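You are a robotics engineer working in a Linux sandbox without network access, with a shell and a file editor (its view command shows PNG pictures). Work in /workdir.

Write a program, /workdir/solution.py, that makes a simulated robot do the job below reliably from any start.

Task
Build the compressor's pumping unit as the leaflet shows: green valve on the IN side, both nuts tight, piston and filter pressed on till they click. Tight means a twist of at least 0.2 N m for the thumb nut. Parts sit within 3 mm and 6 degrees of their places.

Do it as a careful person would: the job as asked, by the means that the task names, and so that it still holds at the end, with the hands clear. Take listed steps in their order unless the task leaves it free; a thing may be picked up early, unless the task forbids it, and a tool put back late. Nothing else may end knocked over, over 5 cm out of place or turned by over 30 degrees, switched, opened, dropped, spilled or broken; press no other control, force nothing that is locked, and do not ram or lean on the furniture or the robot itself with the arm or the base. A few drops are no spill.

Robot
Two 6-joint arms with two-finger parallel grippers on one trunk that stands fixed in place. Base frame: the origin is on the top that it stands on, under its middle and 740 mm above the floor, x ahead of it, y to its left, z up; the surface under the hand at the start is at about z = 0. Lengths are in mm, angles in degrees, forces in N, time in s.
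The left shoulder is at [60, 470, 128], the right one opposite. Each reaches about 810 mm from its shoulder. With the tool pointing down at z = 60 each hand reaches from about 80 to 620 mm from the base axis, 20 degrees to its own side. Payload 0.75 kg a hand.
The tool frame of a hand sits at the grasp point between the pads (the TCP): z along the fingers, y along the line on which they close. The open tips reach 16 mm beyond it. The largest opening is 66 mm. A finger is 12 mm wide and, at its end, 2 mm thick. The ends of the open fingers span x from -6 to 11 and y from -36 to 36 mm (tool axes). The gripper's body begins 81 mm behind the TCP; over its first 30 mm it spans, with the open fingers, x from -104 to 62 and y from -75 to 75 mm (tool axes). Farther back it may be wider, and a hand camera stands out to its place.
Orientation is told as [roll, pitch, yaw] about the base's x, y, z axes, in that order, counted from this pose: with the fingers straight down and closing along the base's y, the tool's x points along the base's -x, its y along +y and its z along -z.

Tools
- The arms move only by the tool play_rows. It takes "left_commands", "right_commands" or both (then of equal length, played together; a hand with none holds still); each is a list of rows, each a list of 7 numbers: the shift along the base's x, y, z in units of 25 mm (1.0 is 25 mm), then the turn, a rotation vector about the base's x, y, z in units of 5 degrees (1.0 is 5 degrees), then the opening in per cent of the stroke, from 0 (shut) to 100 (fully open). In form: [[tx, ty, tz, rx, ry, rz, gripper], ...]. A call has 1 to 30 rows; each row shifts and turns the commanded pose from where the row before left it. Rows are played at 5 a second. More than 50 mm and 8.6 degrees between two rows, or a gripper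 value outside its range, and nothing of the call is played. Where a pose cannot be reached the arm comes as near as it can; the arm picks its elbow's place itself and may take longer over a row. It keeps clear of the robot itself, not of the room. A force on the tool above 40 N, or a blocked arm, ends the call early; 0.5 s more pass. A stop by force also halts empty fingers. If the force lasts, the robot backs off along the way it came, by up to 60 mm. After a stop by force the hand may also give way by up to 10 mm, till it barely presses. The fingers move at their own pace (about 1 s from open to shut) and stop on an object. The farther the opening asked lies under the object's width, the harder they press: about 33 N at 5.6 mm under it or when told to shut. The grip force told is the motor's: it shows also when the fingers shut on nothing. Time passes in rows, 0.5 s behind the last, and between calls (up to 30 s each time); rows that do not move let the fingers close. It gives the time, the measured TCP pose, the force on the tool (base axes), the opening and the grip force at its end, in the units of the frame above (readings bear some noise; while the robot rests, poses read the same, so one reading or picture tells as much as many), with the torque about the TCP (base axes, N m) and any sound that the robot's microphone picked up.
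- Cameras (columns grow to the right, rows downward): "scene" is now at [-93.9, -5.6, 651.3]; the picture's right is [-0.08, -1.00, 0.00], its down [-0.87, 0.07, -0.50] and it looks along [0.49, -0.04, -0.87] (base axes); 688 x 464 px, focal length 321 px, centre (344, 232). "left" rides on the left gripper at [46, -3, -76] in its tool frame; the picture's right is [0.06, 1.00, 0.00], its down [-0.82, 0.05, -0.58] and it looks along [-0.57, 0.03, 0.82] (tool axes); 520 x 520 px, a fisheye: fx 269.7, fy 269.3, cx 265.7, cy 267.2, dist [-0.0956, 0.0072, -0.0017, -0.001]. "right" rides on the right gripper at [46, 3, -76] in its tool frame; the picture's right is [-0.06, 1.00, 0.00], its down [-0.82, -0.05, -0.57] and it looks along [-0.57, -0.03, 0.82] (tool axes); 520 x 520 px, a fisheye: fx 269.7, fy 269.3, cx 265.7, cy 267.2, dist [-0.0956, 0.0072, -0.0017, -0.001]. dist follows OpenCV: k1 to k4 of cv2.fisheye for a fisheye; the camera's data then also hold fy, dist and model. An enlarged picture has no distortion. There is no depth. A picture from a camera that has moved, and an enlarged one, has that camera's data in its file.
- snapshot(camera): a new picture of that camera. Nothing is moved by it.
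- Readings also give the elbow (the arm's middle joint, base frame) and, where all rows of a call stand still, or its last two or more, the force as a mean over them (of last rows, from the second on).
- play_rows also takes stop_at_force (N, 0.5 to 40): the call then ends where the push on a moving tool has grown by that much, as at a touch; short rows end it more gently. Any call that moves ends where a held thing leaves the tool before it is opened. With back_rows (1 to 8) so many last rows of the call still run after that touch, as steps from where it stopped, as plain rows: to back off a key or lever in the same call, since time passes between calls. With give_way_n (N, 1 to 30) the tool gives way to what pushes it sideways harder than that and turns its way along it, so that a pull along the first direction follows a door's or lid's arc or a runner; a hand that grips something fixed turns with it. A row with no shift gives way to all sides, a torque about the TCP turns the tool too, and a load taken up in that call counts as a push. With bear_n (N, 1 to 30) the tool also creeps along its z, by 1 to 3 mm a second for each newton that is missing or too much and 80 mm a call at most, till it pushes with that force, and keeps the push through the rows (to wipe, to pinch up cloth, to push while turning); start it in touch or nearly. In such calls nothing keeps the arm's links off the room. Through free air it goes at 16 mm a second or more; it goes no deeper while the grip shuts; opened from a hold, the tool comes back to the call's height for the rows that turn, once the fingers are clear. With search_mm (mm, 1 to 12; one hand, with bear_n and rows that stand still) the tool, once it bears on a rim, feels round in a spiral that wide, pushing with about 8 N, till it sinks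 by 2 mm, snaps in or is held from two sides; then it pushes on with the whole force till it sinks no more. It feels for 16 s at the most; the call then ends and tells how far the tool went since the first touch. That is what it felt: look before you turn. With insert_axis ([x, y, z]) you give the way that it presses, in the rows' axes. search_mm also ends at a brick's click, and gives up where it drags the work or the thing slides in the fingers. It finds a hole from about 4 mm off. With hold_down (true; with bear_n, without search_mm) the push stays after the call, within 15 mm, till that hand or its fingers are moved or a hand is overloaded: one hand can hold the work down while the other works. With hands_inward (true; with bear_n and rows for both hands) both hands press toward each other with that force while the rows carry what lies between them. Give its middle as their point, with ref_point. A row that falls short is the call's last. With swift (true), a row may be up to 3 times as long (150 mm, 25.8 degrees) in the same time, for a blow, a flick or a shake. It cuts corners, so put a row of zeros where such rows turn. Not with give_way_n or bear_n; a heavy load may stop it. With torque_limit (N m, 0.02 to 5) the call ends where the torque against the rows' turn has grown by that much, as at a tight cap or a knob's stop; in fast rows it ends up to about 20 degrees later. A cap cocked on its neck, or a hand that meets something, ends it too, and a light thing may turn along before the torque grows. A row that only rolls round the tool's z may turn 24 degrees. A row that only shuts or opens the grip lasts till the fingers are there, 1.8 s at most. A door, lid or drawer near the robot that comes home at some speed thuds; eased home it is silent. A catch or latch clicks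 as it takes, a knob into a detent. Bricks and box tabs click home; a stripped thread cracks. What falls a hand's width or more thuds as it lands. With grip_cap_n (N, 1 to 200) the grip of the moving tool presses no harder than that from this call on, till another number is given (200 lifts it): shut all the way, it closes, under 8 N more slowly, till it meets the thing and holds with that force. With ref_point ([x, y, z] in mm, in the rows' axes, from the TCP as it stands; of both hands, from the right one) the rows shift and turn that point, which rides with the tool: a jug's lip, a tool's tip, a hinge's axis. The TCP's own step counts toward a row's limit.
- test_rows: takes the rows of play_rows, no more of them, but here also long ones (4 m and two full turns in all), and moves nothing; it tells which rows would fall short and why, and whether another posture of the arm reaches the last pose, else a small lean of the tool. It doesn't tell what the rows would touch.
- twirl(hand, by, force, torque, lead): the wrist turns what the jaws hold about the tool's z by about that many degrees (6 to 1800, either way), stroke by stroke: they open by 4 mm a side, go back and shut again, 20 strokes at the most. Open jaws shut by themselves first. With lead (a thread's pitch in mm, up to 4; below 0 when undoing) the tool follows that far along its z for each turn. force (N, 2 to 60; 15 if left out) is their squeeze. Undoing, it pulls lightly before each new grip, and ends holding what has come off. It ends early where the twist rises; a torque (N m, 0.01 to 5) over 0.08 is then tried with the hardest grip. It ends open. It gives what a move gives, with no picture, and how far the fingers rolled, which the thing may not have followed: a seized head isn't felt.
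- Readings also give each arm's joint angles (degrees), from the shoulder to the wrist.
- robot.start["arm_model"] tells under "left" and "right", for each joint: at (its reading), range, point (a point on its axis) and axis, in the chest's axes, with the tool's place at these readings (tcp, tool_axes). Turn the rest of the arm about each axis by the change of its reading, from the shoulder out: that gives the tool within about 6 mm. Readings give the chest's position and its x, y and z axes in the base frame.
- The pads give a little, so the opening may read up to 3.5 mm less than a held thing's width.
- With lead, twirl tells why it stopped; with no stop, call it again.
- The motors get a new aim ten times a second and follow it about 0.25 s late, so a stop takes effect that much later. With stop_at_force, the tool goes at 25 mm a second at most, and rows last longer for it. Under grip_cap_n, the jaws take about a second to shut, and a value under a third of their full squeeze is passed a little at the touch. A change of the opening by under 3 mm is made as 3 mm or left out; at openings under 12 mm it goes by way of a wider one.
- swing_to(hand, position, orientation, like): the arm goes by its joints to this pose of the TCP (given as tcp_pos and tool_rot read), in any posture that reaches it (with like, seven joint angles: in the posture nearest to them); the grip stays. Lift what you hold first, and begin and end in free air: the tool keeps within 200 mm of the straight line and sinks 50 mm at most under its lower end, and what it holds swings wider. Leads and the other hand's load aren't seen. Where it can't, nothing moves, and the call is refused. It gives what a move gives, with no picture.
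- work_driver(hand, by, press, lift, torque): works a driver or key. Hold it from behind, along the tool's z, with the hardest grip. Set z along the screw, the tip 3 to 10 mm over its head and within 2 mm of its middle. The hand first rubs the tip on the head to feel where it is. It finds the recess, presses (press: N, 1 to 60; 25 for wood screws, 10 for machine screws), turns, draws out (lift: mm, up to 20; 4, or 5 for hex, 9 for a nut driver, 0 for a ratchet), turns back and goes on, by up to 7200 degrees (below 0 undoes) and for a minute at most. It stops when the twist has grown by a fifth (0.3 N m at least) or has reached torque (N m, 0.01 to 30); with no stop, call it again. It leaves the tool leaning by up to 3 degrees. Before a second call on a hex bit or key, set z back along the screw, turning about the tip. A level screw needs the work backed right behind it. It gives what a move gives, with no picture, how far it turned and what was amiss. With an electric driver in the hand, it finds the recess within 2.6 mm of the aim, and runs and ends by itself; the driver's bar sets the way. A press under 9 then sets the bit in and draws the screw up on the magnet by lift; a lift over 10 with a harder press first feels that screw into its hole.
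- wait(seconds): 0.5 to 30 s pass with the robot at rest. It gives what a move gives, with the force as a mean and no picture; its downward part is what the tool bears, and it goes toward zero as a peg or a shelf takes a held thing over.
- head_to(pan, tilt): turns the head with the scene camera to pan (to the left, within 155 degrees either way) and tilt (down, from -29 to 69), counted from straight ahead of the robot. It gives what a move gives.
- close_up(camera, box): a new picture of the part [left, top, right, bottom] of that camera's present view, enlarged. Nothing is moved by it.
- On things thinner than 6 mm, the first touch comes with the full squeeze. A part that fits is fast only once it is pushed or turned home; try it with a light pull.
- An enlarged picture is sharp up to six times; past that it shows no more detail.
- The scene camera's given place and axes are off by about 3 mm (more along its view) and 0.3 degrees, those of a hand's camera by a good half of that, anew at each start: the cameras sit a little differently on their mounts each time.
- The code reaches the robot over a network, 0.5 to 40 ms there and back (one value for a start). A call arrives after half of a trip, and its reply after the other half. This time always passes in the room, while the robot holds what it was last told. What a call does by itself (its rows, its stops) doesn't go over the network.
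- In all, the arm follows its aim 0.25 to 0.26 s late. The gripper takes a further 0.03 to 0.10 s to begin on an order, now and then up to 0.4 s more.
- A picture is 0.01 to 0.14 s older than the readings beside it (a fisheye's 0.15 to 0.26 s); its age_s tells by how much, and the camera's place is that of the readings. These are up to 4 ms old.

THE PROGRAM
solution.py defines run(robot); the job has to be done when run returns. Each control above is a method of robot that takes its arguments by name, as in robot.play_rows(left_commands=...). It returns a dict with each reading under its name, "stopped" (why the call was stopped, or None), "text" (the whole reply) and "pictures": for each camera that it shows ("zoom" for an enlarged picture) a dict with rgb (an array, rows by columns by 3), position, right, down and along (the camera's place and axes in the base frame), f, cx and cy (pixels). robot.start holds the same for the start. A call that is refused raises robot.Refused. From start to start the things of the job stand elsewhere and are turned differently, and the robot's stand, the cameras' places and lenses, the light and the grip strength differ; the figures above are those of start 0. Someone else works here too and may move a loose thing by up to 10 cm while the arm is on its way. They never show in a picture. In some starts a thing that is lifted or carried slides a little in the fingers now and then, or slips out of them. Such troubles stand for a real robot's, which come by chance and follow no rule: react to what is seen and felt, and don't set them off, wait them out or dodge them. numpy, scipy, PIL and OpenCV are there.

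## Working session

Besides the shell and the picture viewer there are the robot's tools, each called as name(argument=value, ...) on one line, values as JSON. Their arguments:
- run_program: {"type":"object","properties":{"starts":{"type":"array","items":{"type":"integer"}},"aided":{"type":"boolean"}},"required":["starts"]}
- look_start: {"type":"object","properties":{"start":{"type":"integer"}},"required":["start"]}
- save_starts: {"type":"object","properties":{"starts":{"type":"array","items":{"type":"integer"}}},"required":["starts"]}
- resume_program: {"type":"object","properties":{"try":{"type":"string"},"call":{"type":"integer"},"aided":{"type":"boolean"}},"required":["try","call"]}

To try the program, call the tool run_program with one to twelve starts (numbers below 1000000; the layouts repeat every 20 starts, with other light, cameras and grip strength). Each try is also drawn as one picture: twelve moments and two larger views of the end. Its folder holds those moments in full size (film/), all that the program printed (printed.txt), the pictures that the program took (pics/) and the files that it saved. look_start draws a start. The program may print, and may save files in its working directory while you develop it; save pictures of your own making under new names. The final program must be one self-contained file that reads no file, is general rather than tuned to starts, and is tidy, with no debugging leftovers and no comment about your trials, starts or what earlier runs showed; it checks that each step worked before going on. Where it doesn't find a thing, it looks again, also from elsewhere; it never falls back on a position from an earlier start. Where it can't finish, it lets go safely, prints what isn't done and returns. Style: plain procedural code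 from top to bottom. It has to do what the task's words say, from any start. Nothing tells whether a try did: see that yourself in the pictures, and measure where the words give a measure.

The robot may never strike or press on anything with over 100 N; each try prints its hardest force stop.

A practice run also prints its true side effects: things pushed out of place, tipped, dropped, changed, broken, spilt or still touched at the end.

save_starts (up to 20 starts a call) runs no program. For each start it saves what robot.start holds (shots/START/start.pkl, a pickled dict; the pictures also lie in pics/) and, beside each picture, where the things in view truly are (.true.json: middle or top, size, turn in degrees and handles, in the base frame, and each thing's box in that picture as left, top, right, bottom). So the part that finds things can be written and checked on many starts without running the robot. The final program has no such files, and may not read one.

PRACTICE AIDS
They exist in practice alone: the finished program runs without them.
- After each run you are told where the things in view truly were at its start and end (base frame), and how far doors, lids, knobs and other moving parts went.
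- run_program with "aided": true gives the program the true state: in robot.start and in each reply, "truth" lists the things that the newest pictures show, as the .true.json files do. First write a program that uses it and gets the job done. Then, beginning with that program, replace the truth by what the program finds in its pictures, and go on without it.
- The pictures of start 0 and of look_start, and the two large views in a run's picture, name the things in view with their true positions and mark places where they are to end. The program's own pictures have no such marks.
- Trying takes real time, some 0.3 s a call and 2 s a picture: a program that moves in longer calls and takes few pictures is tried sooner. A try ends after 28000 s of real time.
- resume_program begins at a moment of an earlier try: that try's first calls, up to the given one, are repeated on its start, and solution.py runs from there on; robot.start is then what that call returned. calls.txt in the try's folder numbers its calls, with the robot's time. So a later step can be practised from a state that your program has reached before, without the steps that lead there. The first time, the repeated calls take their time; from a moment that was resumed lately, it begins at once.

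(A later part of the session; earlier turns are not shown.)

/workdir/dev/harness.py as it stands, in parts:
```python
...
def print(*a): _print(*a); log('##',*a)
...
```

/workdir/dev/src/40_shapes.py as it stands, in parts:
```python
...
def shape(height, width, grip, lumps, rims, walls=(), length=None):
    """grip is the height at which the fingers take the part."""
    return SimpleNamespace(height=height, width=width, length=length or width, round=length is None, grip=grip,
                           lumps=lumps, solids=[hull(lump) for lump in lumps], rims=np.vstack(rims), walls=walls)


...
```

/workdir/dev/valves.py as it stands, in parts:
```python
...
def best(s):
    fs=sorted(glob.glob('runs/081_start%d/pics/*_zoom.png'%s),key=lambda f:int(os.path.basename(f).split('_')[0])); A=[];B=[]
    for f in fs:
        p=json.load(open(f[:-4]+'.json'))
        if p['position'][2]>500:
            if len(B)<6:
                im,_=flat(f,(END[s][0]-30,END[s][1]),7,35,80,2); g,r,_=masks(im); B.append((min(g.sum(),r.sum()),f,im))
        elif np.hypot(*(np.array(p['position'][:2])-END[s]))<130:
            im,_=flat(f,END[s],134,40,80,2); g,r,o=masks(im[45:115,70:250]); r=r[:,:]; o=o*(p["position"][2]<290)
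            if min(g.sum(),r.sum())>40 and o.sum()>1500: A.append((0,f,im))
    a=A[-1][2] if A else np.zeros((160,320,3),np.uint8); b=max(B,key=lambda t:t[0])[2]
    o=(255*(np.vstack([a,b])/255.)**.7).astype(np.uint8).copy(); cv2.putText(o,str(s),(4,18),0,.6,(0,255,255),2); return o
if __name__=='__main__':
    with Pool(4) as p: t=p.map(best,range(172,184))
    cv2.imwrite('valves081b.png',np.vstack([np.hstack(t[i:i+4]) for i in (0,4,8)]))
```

View /workdir/valves081b.png

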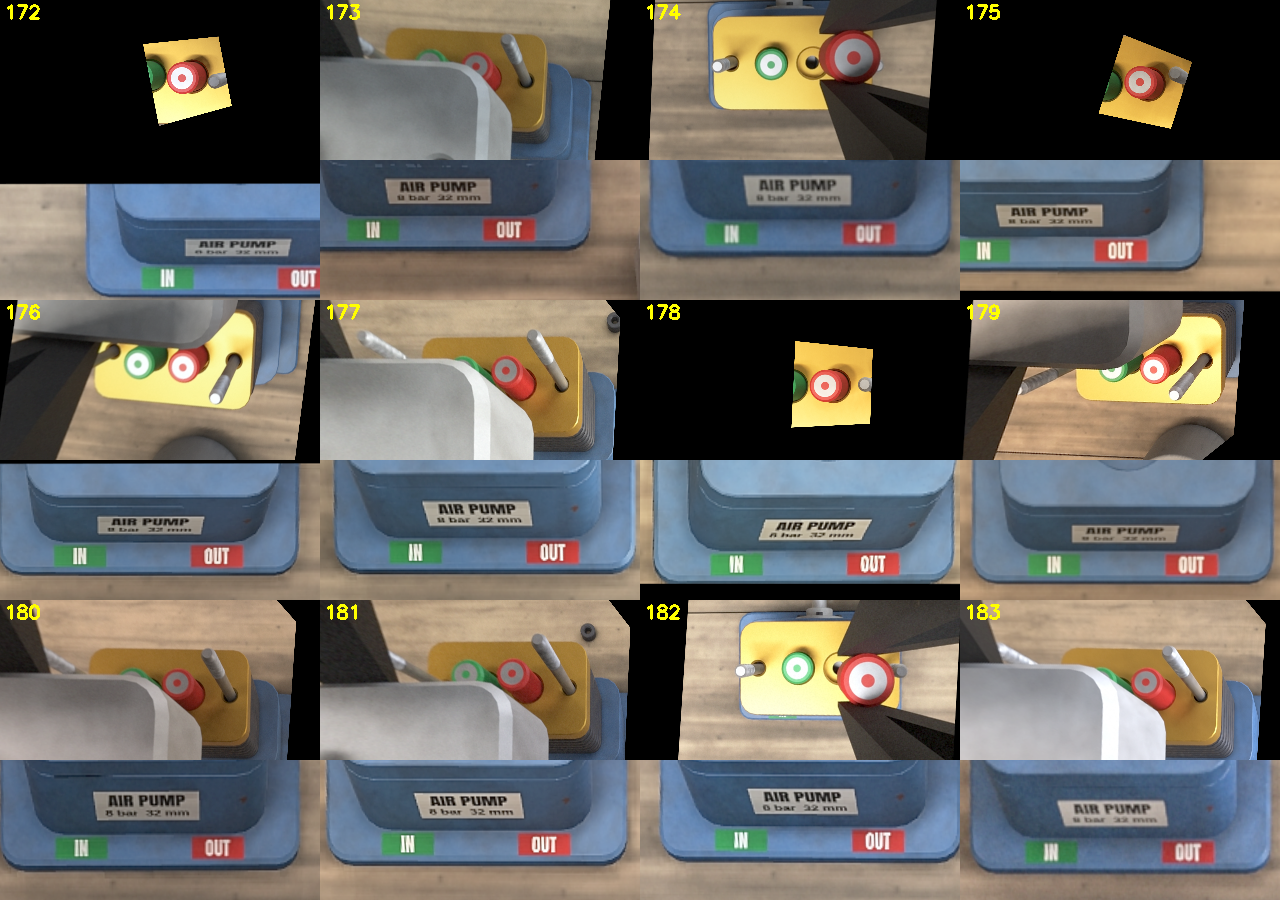

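run_program(starts=[184,185,186,187,188,189,190,191])

```text
start 184: the program ran to its end; ended at 1617 s after 1019 calls; force stops 0; side effects: none; picture: runs/082_start184/film.png
truly, at the start (base frame, mm): cylinder liner middle [200.0, 357.0, 25.0], turned 50.0 degrees; finned cylinder middle [162.0, 238.0, 23.0], turned -25.0 degrees; valve plate middle [259.0, 74.0, 5.0], turned -157.0 degrees; inlet valve middle [114.0, -220.0, 10.0], turned -148.0 degrees; outlet valve middle [157.0, 137.0, 10.0], turned -38.0 degrees; cylinder head middle [240.0, -163.0, 18.0], turned 26.0 degrees; black spacer middle [22.0, 123.0, 4.0], turned -8.0 degrees; black spacer middle [-49.0, -198.0, 4.0], turned -2.0 degrees; piston middle [39.0, 286.0, 14.0], turned 106.0 degrees; thumb nut middle [236.0, -69.0, 7.0], turned 157.0 degrees; thumb nut middle [420.0, -219.0, 7.0], turned -144.0 degrees; intake filter middle [128.0, -274.0, 15.0], turned -156.0 degrees; leaflet middle [452.0, 52.0, 133.0], turned -96.0 degrees; pump crankcase middle [130.0, 30.0, 81.0], turned -90.0 degrees
truly, at the end (base frame, mm): finned cylinder middle [147.0, 31.0, 89.0], turned 90.0 degrees; valve plate middle [148.0, 30.0, 117.0], turned 89.0 degrees; cylinder head middle [148.0, 30.0, 140.0], turned 89.0 degrees; black spacer middle [147.0, -4.0, 150.0], turned -78.0 degrees; thumb nut middle [148.0, 64.0, 160.0], turned 176.0 degrees; thumb nut middle [147.0, -4.0, 160.0], turned -65.0 degrees; intake filter middle [148.0, 30.0, 168.0], turned -81.0 degrees; regulator bonnet middle [205.0, 670.0, 32.0], turned -90.0 degrees; pressure gauge middle [90.0, 673.0, 43.0], turned -90.0 degrees; wooden stand middle [90.0, 725.0, 11.0], turned -90.0 degrees; blue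 coupler middle [90.0, 777.0, 34.0], turned -90.0 degrees; valve plunger middle [180.0, 800.0, 25.0], turned -90.0 degrees

start 185: the program ran to its end; ended at 1198 s after 731 calls; force stops 0; side effects: none; picture: runs/082_start185/film.png
truly, at the start (base frame, mm): cylinder liner middle [84.0, 191.0, 25.0], turned -123.0 degrees; finned cylinder middle [353.0, 26.0, 23.0], turned 176.0 degrees; valve plate middle [454.0, 257.0, 5.0], turned -150.0 degrees; inlet valve middle [155.0, 96.0, 10.0], turned 148.0 degrees; outlet valve middle [140.0, -107.0, 10.0], turned 35.0 degrees; cylinder head middle [17.0, -120.0, 18.0], turned -13.0 degrees; black spacer middle [354.0, -191.0, 4.0], turned -140.0 degrees; black spacer middle [296.0, -399.0, 4.0], turned 118.0 degrees; piston middle [265.0, 327.0, 14.0], turned 137.0 degrees; thumb nut middle [313.0, -209.0, 7.0], turned -92.0 degrees; thumb nut middle [359.0, -289.0, 7.0], turned 132.0 degrees; intake filter middle [70.0, -241.0, 15.0], turned 99.0 degrees; pump crankcase middle [230.0, -20.0, 81.0], turned -90.0 degrees; leaflet middle [540.0, -36.0, 133.0], turned -87.0 degrees
truly, at the end (base frame, mm): cylinder liner middle [219.0, -24.0, 87.0], turned -65.0 degrees; finned cylinder middle [219.0, -24.0, 89.0], turned 89.0 degrees; valve plate middle [218.0, -24.0, 117.0], turned -91.0 degrees; inlet valve middle [219.0, -12.0, 126.0], turned 142.0 degrees; outlet valve middle [218.0, -35.0, 126.0], turned 123.0 degrees; cylinder head middle [218.0, -24.0, 140.0], turned -91.0 degrees; black spacer middle [217.0, -57.0, 150.0], turned 174.0 degrees; piston middle [219.0, -23.0, 86.0], turned 77.0 degrees; thumb nut middle [218.0, -57.0, 160.0], turned 59.0 degrees; thumb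 nut middle [219.0, 11.0, 160.0], turned -69.0 degrees; intake filter middle [218.0, -24.0, 168.0], turned 82.0 degrees; pressure gauge middle [190.0, 623.0, 43.0], turned -90.0 degrees; regulator bonnet middle [305.0, 620.0, 32.0], turned -90.0 degrees; wooden stand middle [190.0, 675.0, 11.0], turned -90.0 degrees; valve plunger middle [280.0, 750.0, 25.0], turned -90.0 degrees
Trouble with the head: stopped in row 3 (right hand): the held thing left the tool; the commanded pose

start 186: the program ran to its end; ended at 1133 s after 694 calls; force stops 0; side effects: none; picture: runs/082_start186/film.png
truly, at the start (base frame, mm): cylinder liner middle [308.0, 386.0, 25.0], turned -10.0 degrees; finned cylinder middle [330.0, 199.0, 23.0], turned -54.0 degrees; valve plate middle [85.0, 236.0, 5.0], turned -8.0 degrees; inlet valve middle [270.0, -282.0, 10.0], turned 117.0 degrees; outlet valve middle [372.0, -167.0, 10.0], turned -100.0 degrees; cylinder head middle [477.0, -306.0, 18.0], turned 90.0 degrees; black spacer middle [172.0, -308.0, 4.0], turned 168.0 degrees; black spacer middle [308.0, -121.0, 4.0], turned 63.0 degrees; piston middle [261.0, 101.0, 14.0], turned 158.0 degrees; thumb nut middle [328.0, -329.0, 7.0], turned -132.0 degrees; thumb nut middle [323.0, -188.0, 7.0], turned -87.0 degrees; intake filter middle [352.0, -78.0, 15.0], turned 2.0 degrees; regulator bonnet middle [305.0, 620.0, 32.0], turned -90.0 degrees; pressure gauge middle [190.0, 623.0, 43.0], turned -90.0 degrees; wooden stand middle [190.0, 675.0, 11.0], turned -90.0 degrees; valve plunger middle [280.0, 750.0, 25.0], turned -90.0 degrees
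truly, at the end (base frame, mm): finned cylinder middle [219.0, -20.0, 89.0], turned -91.0 degrees; valve plate middle [219.0, -20.0, 117.0], turned 89.0 degrees; outlet valve middle [219.0, -32.0, 126.0], turned -55.0 degrees; cylinder head middle [218.0, -20.0, 140.0], turned -91.0 degrees; piston middle [219.0, -20.0, 86.0], turned 141.0 degrees; thumb nut middle [218.0, -54.0, 160.0], turned 14.0 degrees; thumb nut middle [219.0, 14.0, 160.0], turned 60.0 degrees; intake filter middle [218.0, -20.0, 168.0], turned 162.0 degrees; pressure gauge middle [190.0, 623.0, 43.0], turned -90.0 degrees; regulator bonnet middle [305.0, 620.0, 32.0], turned -90.0 degrees; wooden stand middle [190.0, 675.0, 11.0], turned -90.0 degrees; blue coupler middle [190.0, 727.0, 34.0], turned -90.0 degrees; valve plunger middle [280.0, 750.0, 25.0], turned -90.0 degrees
Trouble with the red valve: the red valve is not where it was

start 187: the program ran to its end; ended at 1187 s after 746 calls; force stops 0; side effects: none; picture: runs/082_start187/film.png
truly, at the start (base frame, mm): cylinder liner middle [283.0, 336.0, 25.0], turned -133.0 degrees; finned cylinder middle [353.0, 245.0, 23.0], turned 165.0 degrees; valve plate middle [402.0, 113.0, 5.0], turned -64.0 degrees; inlet valve middle [146.0, 16.0, 10.0], turned -75.0 degrees; outlet valve middle [186.0, 29.0, 10.0], turned -94.0 degrees; cylinder head middle [242.0, -171.0, 18.0], turned -23.0 degrees; black spacer middle [332.0, -201.0, 4.0], turned 8.0 degrees; black spacer middle [438.0, -122.0, 4.0], turned 180.0 degrees; piston middle [263.0, 224.0, 14.0], turned 62.0 degrees; thumb nut middle [326.0, -344.0, 7.0], turned 129.0 degrees; thumb nut middle [439.0, -43.0, 7.0], turned 120.0 degrees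; intake filter middle [11.0, -180.0, 15.0], turned 76.0 degrees; pump crankcase middle [280.0, -20.0, 81.0], turned -90.0 degrees; leaflet middle [587.0, 100.0, 133.0], turned -85.0 degrees
truly, at the end (base frame, mm): cylinder liner middle [255.0, -40.0, 87.0], turned 177.0 degrees; finned cylinder middle [255.0, -40.0, 89.0], turned 91.0 degrees; valve plate middle [255.0, -40.0, 117.0], turned -88.0 degrees; inlet valve middle [255.0, -29.0, 126.0], turned -12.0 degrees; outlet valve middle [256.0, -52.0, 126.0], turned -92.0 degrees; cylinder head middle [255.0, -40.0, 140.0], turned 92.0 degrees; black spacer middle [256.0, -73.0, 150.0], turned 25.0 degrees; black spacer middle [255.0, -6.0, 150.0], turned -148.0 degrees; thumb nut middle [254.0, -6.0, 160.0], turned -117.0 degrees; thumb nut middle [256.0, -74.0, 160.0], turned -98.0 degrees; intake filter middle [255.0, -40.0, 168.0], turned 49.0 degrees; pressure gauge middle [240.0, 623.0, 43.0], turned -90.0 degrees; regulator bonnet middle [355.0, 620.0, 32.0], turned -90.0 degrees; wooden stand middle [240.0, 675.0, 11.0], turned -90.0 degrees; valve plunger middle [330.0, 750.0, 25.0], turned -90.0 degrees
Trouble with the liner: the liner is not where it was

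start 188: the program ran to its end; ended at 1423 s after 860 calls; force stops 0; side effects: none; picture: runs/082_start188/film.png
truly, at the start (base frame, mm): cylinder liner middle [236.0, 152.0, 25.0], turned -22.0 degrees; finned cylinder middle [427.0, 205.0, 23.0], turned -116.0 degrees; valve plate middle [334.0, 245.0, 5.0], turned -100.0 degrees; inlet valve middle [272.0, -154.0, 10.0], turned 91.0 degrees; outlet valve middle [510.0, 65.0, 10.0], turned 118.0 degrees; cylinder head middle [391.0, -176.0, 18.0], turned -92.0 degrees; black spacer middle [321.0, -158.0, 4.0], turned 163.0 degrees; black spacer middle [238.0, -36.0, 4.0], turned 58.0 degrees; piston middle [493.0, 308.0, 14.0], turned 17.0 degrees; thumb nut middle [149.0, -69.0, 7.0], turned -76.0 degrees; thumb nut middle [340.0, -354.0, 7.0], turned -24.0 degrees; intake filter middle [440.0, 106.0, 15.0], turned -121.0 degrees; pump crankcase middle [330.0, 30.0, 81.0], turned -90.0 degrees; leaflet middle [652.0, -26.0, 133.0], turned -89.0 degrees
truly, at the end (base frame, mm): finned cylinder middle [311.0, 41.0, 89.0], turned 95.0 degrees; valve plate middle [312.0, 40.0, 117.0], turned -85.0 degrees; cylinder head middle [311.0, 41.0, 140.0], turned -85.0 degrees; thumb nut middle [309.0, 74.0, 160.0], turned 112.0 degrees; thumb nut middle [315.0, 6.0, 160.0], turned 60.0 degrees; intake filter middle [311.0, 41.0, 168.0], turned -25.0 degrees; pressure gauge middle [290.0, 673.0, 43.0], turned -90.0 degrees; regulator bonnet middle [405.0, 670.0, 32.0], turned -90.0 degrees; wooden stand middle [290.0, 725.0, 11.0], turned -90.0 degrees; valve plunger middle [380.0, 800.0, 25.0], turned -90.0 degrees
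Trouble with the valve plate: the valve plate is not where it was
Trouble with the nut: stopped in row 7 (left hand): the held thing left the tool; the commanded pose i
Trouble with the nut: stopped in row 1 (left hand): the held thing left the tool; the commanded pose i
Trouble with the filter: the filter does not sit on its place

start 189: the program ran to its end; ended at 1141 s after 663 calls; force stops 0; side effects: none; picture: runs/082_start189/film.png
truly, at the start (base frame, mm): cylinder liner middle [191.0, 205.0, 25.0], turned -37.0 degrees; finned cylinder middle [290.0, 317.0, 23.0], turned 162.0 degrees; valve plate middle [335.0, 83.0, 5.0], turned 78.0 degrees; inlet valve middle [317.0, -127.0, 10.0], turned 50.0 degrees; outlet valve middle [379.0, -138.0, 10.0], turned -26.0 degrees; cylinder head middle [197.0, -460.0, 18.0], turned -85.0 degrees; black spacer middle [482.0, -244.0, 4.0], turned 31.0 degrees; black spacer middle [272.0, -169.0, 4.0], turned 153.0 degrees; piston middle [157.0, -190.0, 14.0], turned -142.0 degrees; thumb nut middle [95.0, -124.0, 7.0], turned -12.0 degrees; thumb nut middle [321.0, -440.0, 7.0], turned 83.0 degrees; intake filter middle [238.0, -214.0, 15.0], turned 0.0 degrees; pump crankcase middle [230.0, -70.0, 81.0], turned -90.0 degrees; leaflet middle [521.0, 15.0, 133.0], turned -92.0 degrees
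truly, at the end (base frame, mm): finned cylinder middle [221.0, -66.0, 89.0], turned -89.0 degrees; valve plate middle [220.0, -66.0, 117.0], turned 90.0 degrees; inlet valve middle [221.0, -55.0, 126.0], turned 125.0 degrees; outlet valve middle [220.0, -78.0, 126.0], turned -102.0 degrees; cylinder head middle [221.0, -67.0, 140.0], turned 90.0 degrees; piston middle [221.0, -66.0, 86.0], turned -142.0 degrees; thumb nut middle [221.0, -100.0, 160.0], turned 168.0 degrees; thumb nut middle [221.0, -32.0, 160.0], turned -97.0 degrees; intake filter middle [221.0, -67.0, 168.0], turned -15.0 degrees; pressure gauge middle [190.0, 573.0, 43.0], turned -90.0 degrees; regulator bonnet middle [305.0, 570.0, 32.0], turned -90.0 degrees; wooden stand middle [190.0, 625.0, 11.0], turned -90.0 degrees; blue coupler middle [190.0, 677.0, 34.0], turned -90.0 degrees; valve plunger middle [280.0, 700.0, 25.0], turned -90.0 degrees

start 190: the program ran to its end; ended at 1120 s after 674 calls; force stops 0; side effects: none; picture: runs/082_start190/film.png
truly, at the start (base frame, mm): cylinder liner middle [256.0, 205.0, 25.0], turned -145.0 degrees; finned cylinder middle [319.0, 16.0, 23.0], turned -163.0 degrees; valve plate middle [172.0, 132.0, 5.0], turned -1.0 degrees; inlet valve middle [394.0, -170.0, 10.0], turned -18.0 degrees; outlet valve middle [301.0, -344.0, 10.0], turned -114.0 degrees; cylinder head middle [428.0, -409.0, 18.0], turned -176.0 degrees; black spacer middle [205.0, -461.0, 4.0], turned 4.0 degrees; black spacer middle [408.0, -12.0, 4.0], turned -22.0 degrees; piston middle [44.0, 187.0, 14.0], turned 105.0 degrees; thumb nut middle [173.0, -391.0, 7.0], turned -83.0 degrees; thumb nut middle [304.0, -404.0, 7.0], turned 107.0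 degrees; intake filter middle [112.0, -70.0, 15.0], turned -50.0 degrees; regulator bonnet middle [305.0, 520.0, 32.0], turned -90.0 degrees; pressure gauge middle [190.0, 523.0, 43.0], turned -90.0 degrees; valve plunger middle [280.0, 650.0, 25.0], turned -90.0 degrees; wooden stand middle [190.0, 575.0, 11.0], turned -90.0 degrees
truly, at the end (base frame, mm): cylinder liner middle [220.0, -120.0, 87.0], turned -145.0 degrees; finned cylinder middle [220.0, -120.0, 89.0], turned -91.0 degrees; valve plate middle [221.0, -119.0, 117.0], turned 89.0 degrees; inlet valve middle [221.0, -108.0, 126.0], turned 27.0 degrees; cylinder head middle [221.0, -120.0, 140.0], turned -91.0 degrees; black spacer middle [221.0, -154.0, 150.0], turned -23.0 degrees; piston middle [220.0, -120.0, 86.0], turned 180.0 degrees; thumb nut middle [220.0, -154.0, 160.0], turned 67.0 degrees; thumb nut middle [221.0, -86.0, 160.0], turned -76.0 degrees; intake filter middle [221.0, -120.0, 168.0], turned -43.0 degrees; pressure gauge middle [190.0, 523.0, 43.0], turned -90.0 degrees; regulator bonnet middle [305.0, 520.0, 32.0], turned -90.0 degrees; blue coupler middle [190.0, 627.0, 34.0], turned -90.0 degrees; wooden stand middle [190.0, 575.0, 11.0], turned -90.0 degrees; valve plunger middle [280.0, 650.0, 25.0], turned -90.0 degrees; regulator block middle [210.0, 800.0, 19.0], turned -90.0 degrees

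start 191: the program ran to its end; ended at 1290 s after 782 calls; force stops 0; side effects: none; picture: runs/082_start191/film.png
truly, at the start (base frame, mm): cylinder liner middle [142.0, 114.0, 25.0], turned -6.0 degrees; finned cylinder middle [463.0, 52.0, 23.0], turned 95.0 degrees; valve plate middle [425.0, 331.0, 5.0], turned 81.0 degrees; inlet valve middle [337.0, -331.0, 10.0], turned -173.0 degrees; outlet valve middle [354.0, 197.0, 10.0], turned 37.0 degrees; cylinder head middle [146.0, -101.0, 18.0], turned -177.0 degrees; black spacer middle [458.0, 154.0, 4.0], turned 8.0 degrees; black spacer middle [362.0, -142.0, 4.0], turned -73.0 degrees; piston middle [309.0, 320.0, 14.0], turned 167.0 degrees; thumb nut middle [247.0, -207.0, 7.0], turned 170.0 degrees; thumb nut middle [389.0, -244.0, 7.0], turned -6.0 degrees; intake filter middle [268.0, -93.0, 15.0], turned 163.0 degrees; pump crankcase middle [330.0, 30.0, 81.0], turned -90.0 degrees; leaflet middle [666.0, 52.0, 133.0], turned -89.0 degrees
truly, at the end (base frame, mm): finned cylinder middle [316.0, 25.0, 89.0], turned -94.0 degrees; valve plate middle [316.0, 25.0, 117.0], turned 86.0 degrees; cylinder head middle [316.0, 25.0, 140.0], turned 87.0 degrees; black spacer middle [318.0, 59.0, 150.0], turned -24.0 degrees; black spacer middle [314.0, -8.0, 150.0], turned -55.0 degrees; thumb nut middle [319.0, 59.0, 160.0], turned -23.0 degrees; thumb nut middle [315.0, -9.0, 160.0], turned 40.0 degrees; intake filter middle [316.0, 25.0, 168.0], turned -66.0 degrees; pressure gauge middle [290.0, 673.0, 43.0], turned -90.0 degrees; regulator bonnet middle [405.0, 670.0, 32.0], turned -90.0 degrees; wooden stand middle [290.0, 725.0, 11.0], turned -90.0 degrees; blue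 coupler middle [290.0, 777.0, 34.0], turned -90.0 degrees; valve plunger middle [380.0, 800.0, 25.0], turned -90.0 degrees
Trouble with the finned cylinder: stopped in row 13 (left hand): the held thing left the tool; the commanded pose
```

```bash
cd /workdir; cmp solution.py dev/solution_081.py && cmp solution.py runs/082_start191/solution.py && echo same; grep -l "Not done" runs/08[12]_*/printed.txt; echo "slip-outs:"; grep -c "left the tool" runs/08[12]_*/printed.txt | grep -v ':0'; echo "not where:"; grep -l "not where it was" runs/08[12]_*/printed.txt | wc -l; grep -h -v -E "left the tool|not where it was" runs/08[12]_*/printed.txt
sed -e 's/^END=.*/END={184:(148,30),185:(218,-24),186:(219,-20),187:(255,-40),188:(311,41),189:(221,-66),190:(221,-120),191:(316,25)}/; s/081_start/082_start/; s/range(172,184)/range(184,192)/; s/(0,4,8)/(0,4)/; s/valves081b/valves082/' dev/valves.py > dev/valves2.py; python3 dev/valves2.py
```

```text
same
slip-outs:
runs/081_start176/printed.txt:1
runs/081_start182/printed.txt:1
runs/082_start185/printed.txt:1
runs/082_start188/printed.txt:2
runs/082_start191/printed.txt:1
not where:
11
Trouble with the finned cylinder: the hand cannot get to its place
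Trouble with the valve plate: the valve plate is not on the pump
Trouble with the valve plate: the valve plate does not sit on its place
Trouble with the filter: the filter does not sit on its place
```

View /workdir/valves082.png

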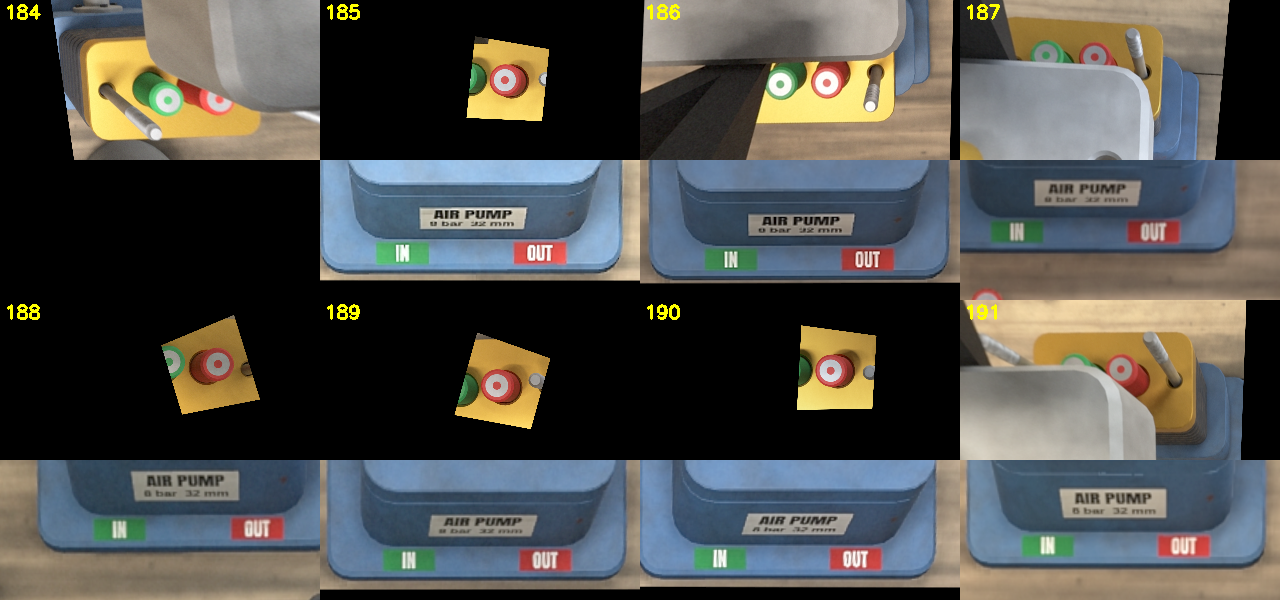

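View /workdir/runs/082_start188/film.png

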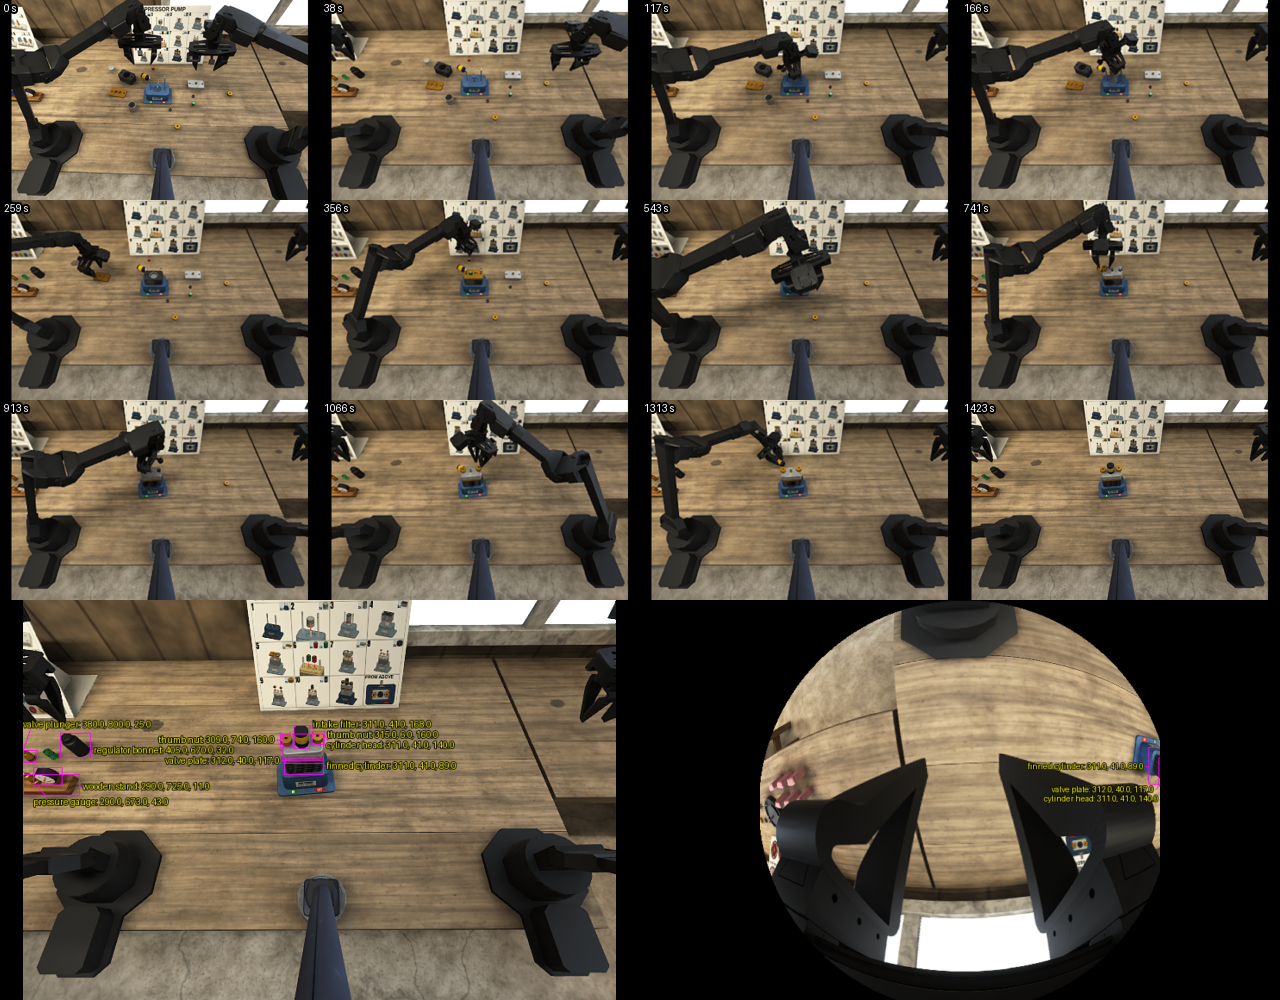

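```bash
cd /workdir; python3 - <<'EOF'
import cv2,glob,numpy as np,os
fs=sorted(glob.glob('runs/082_start184/pics/*_scene.png'),key=lambda f:int(os.path.basename(f).split('_')[0])); print(fs)
a=cv2.imread(fs[-1]); b=cv2.imread(sorted(glob.glob('runs/082_start184/film/*.png'))[-1]); b=cv2.resize(b,(int(b.shape[1]*a.shape[0]/b.shape[0]),a.shape[0]))
crop=lambda im:cv2.resize(im[160:360,im.shape[1]//2-110:im.shape[1]//2+90],None,fx=3,fy=3,interpolation=cv2.INTER_CUBIC)
cv2.imwrite('labels184.png',np.hstack([crop(a),crop(b)]))
EOF
```

```text
['runs/082_start184/pics/000_scene.png', 'runs/082_start184/pics/005_scene.png', 'runs/082_start184/pics/086_scene.png']
```

View /workdir/labels184.png

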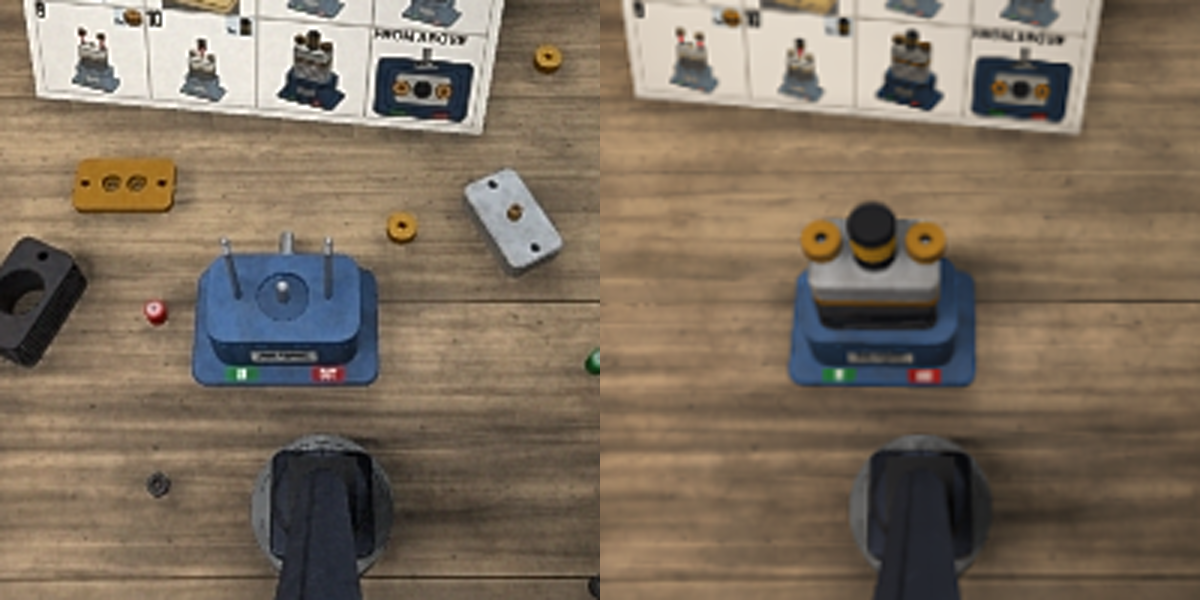

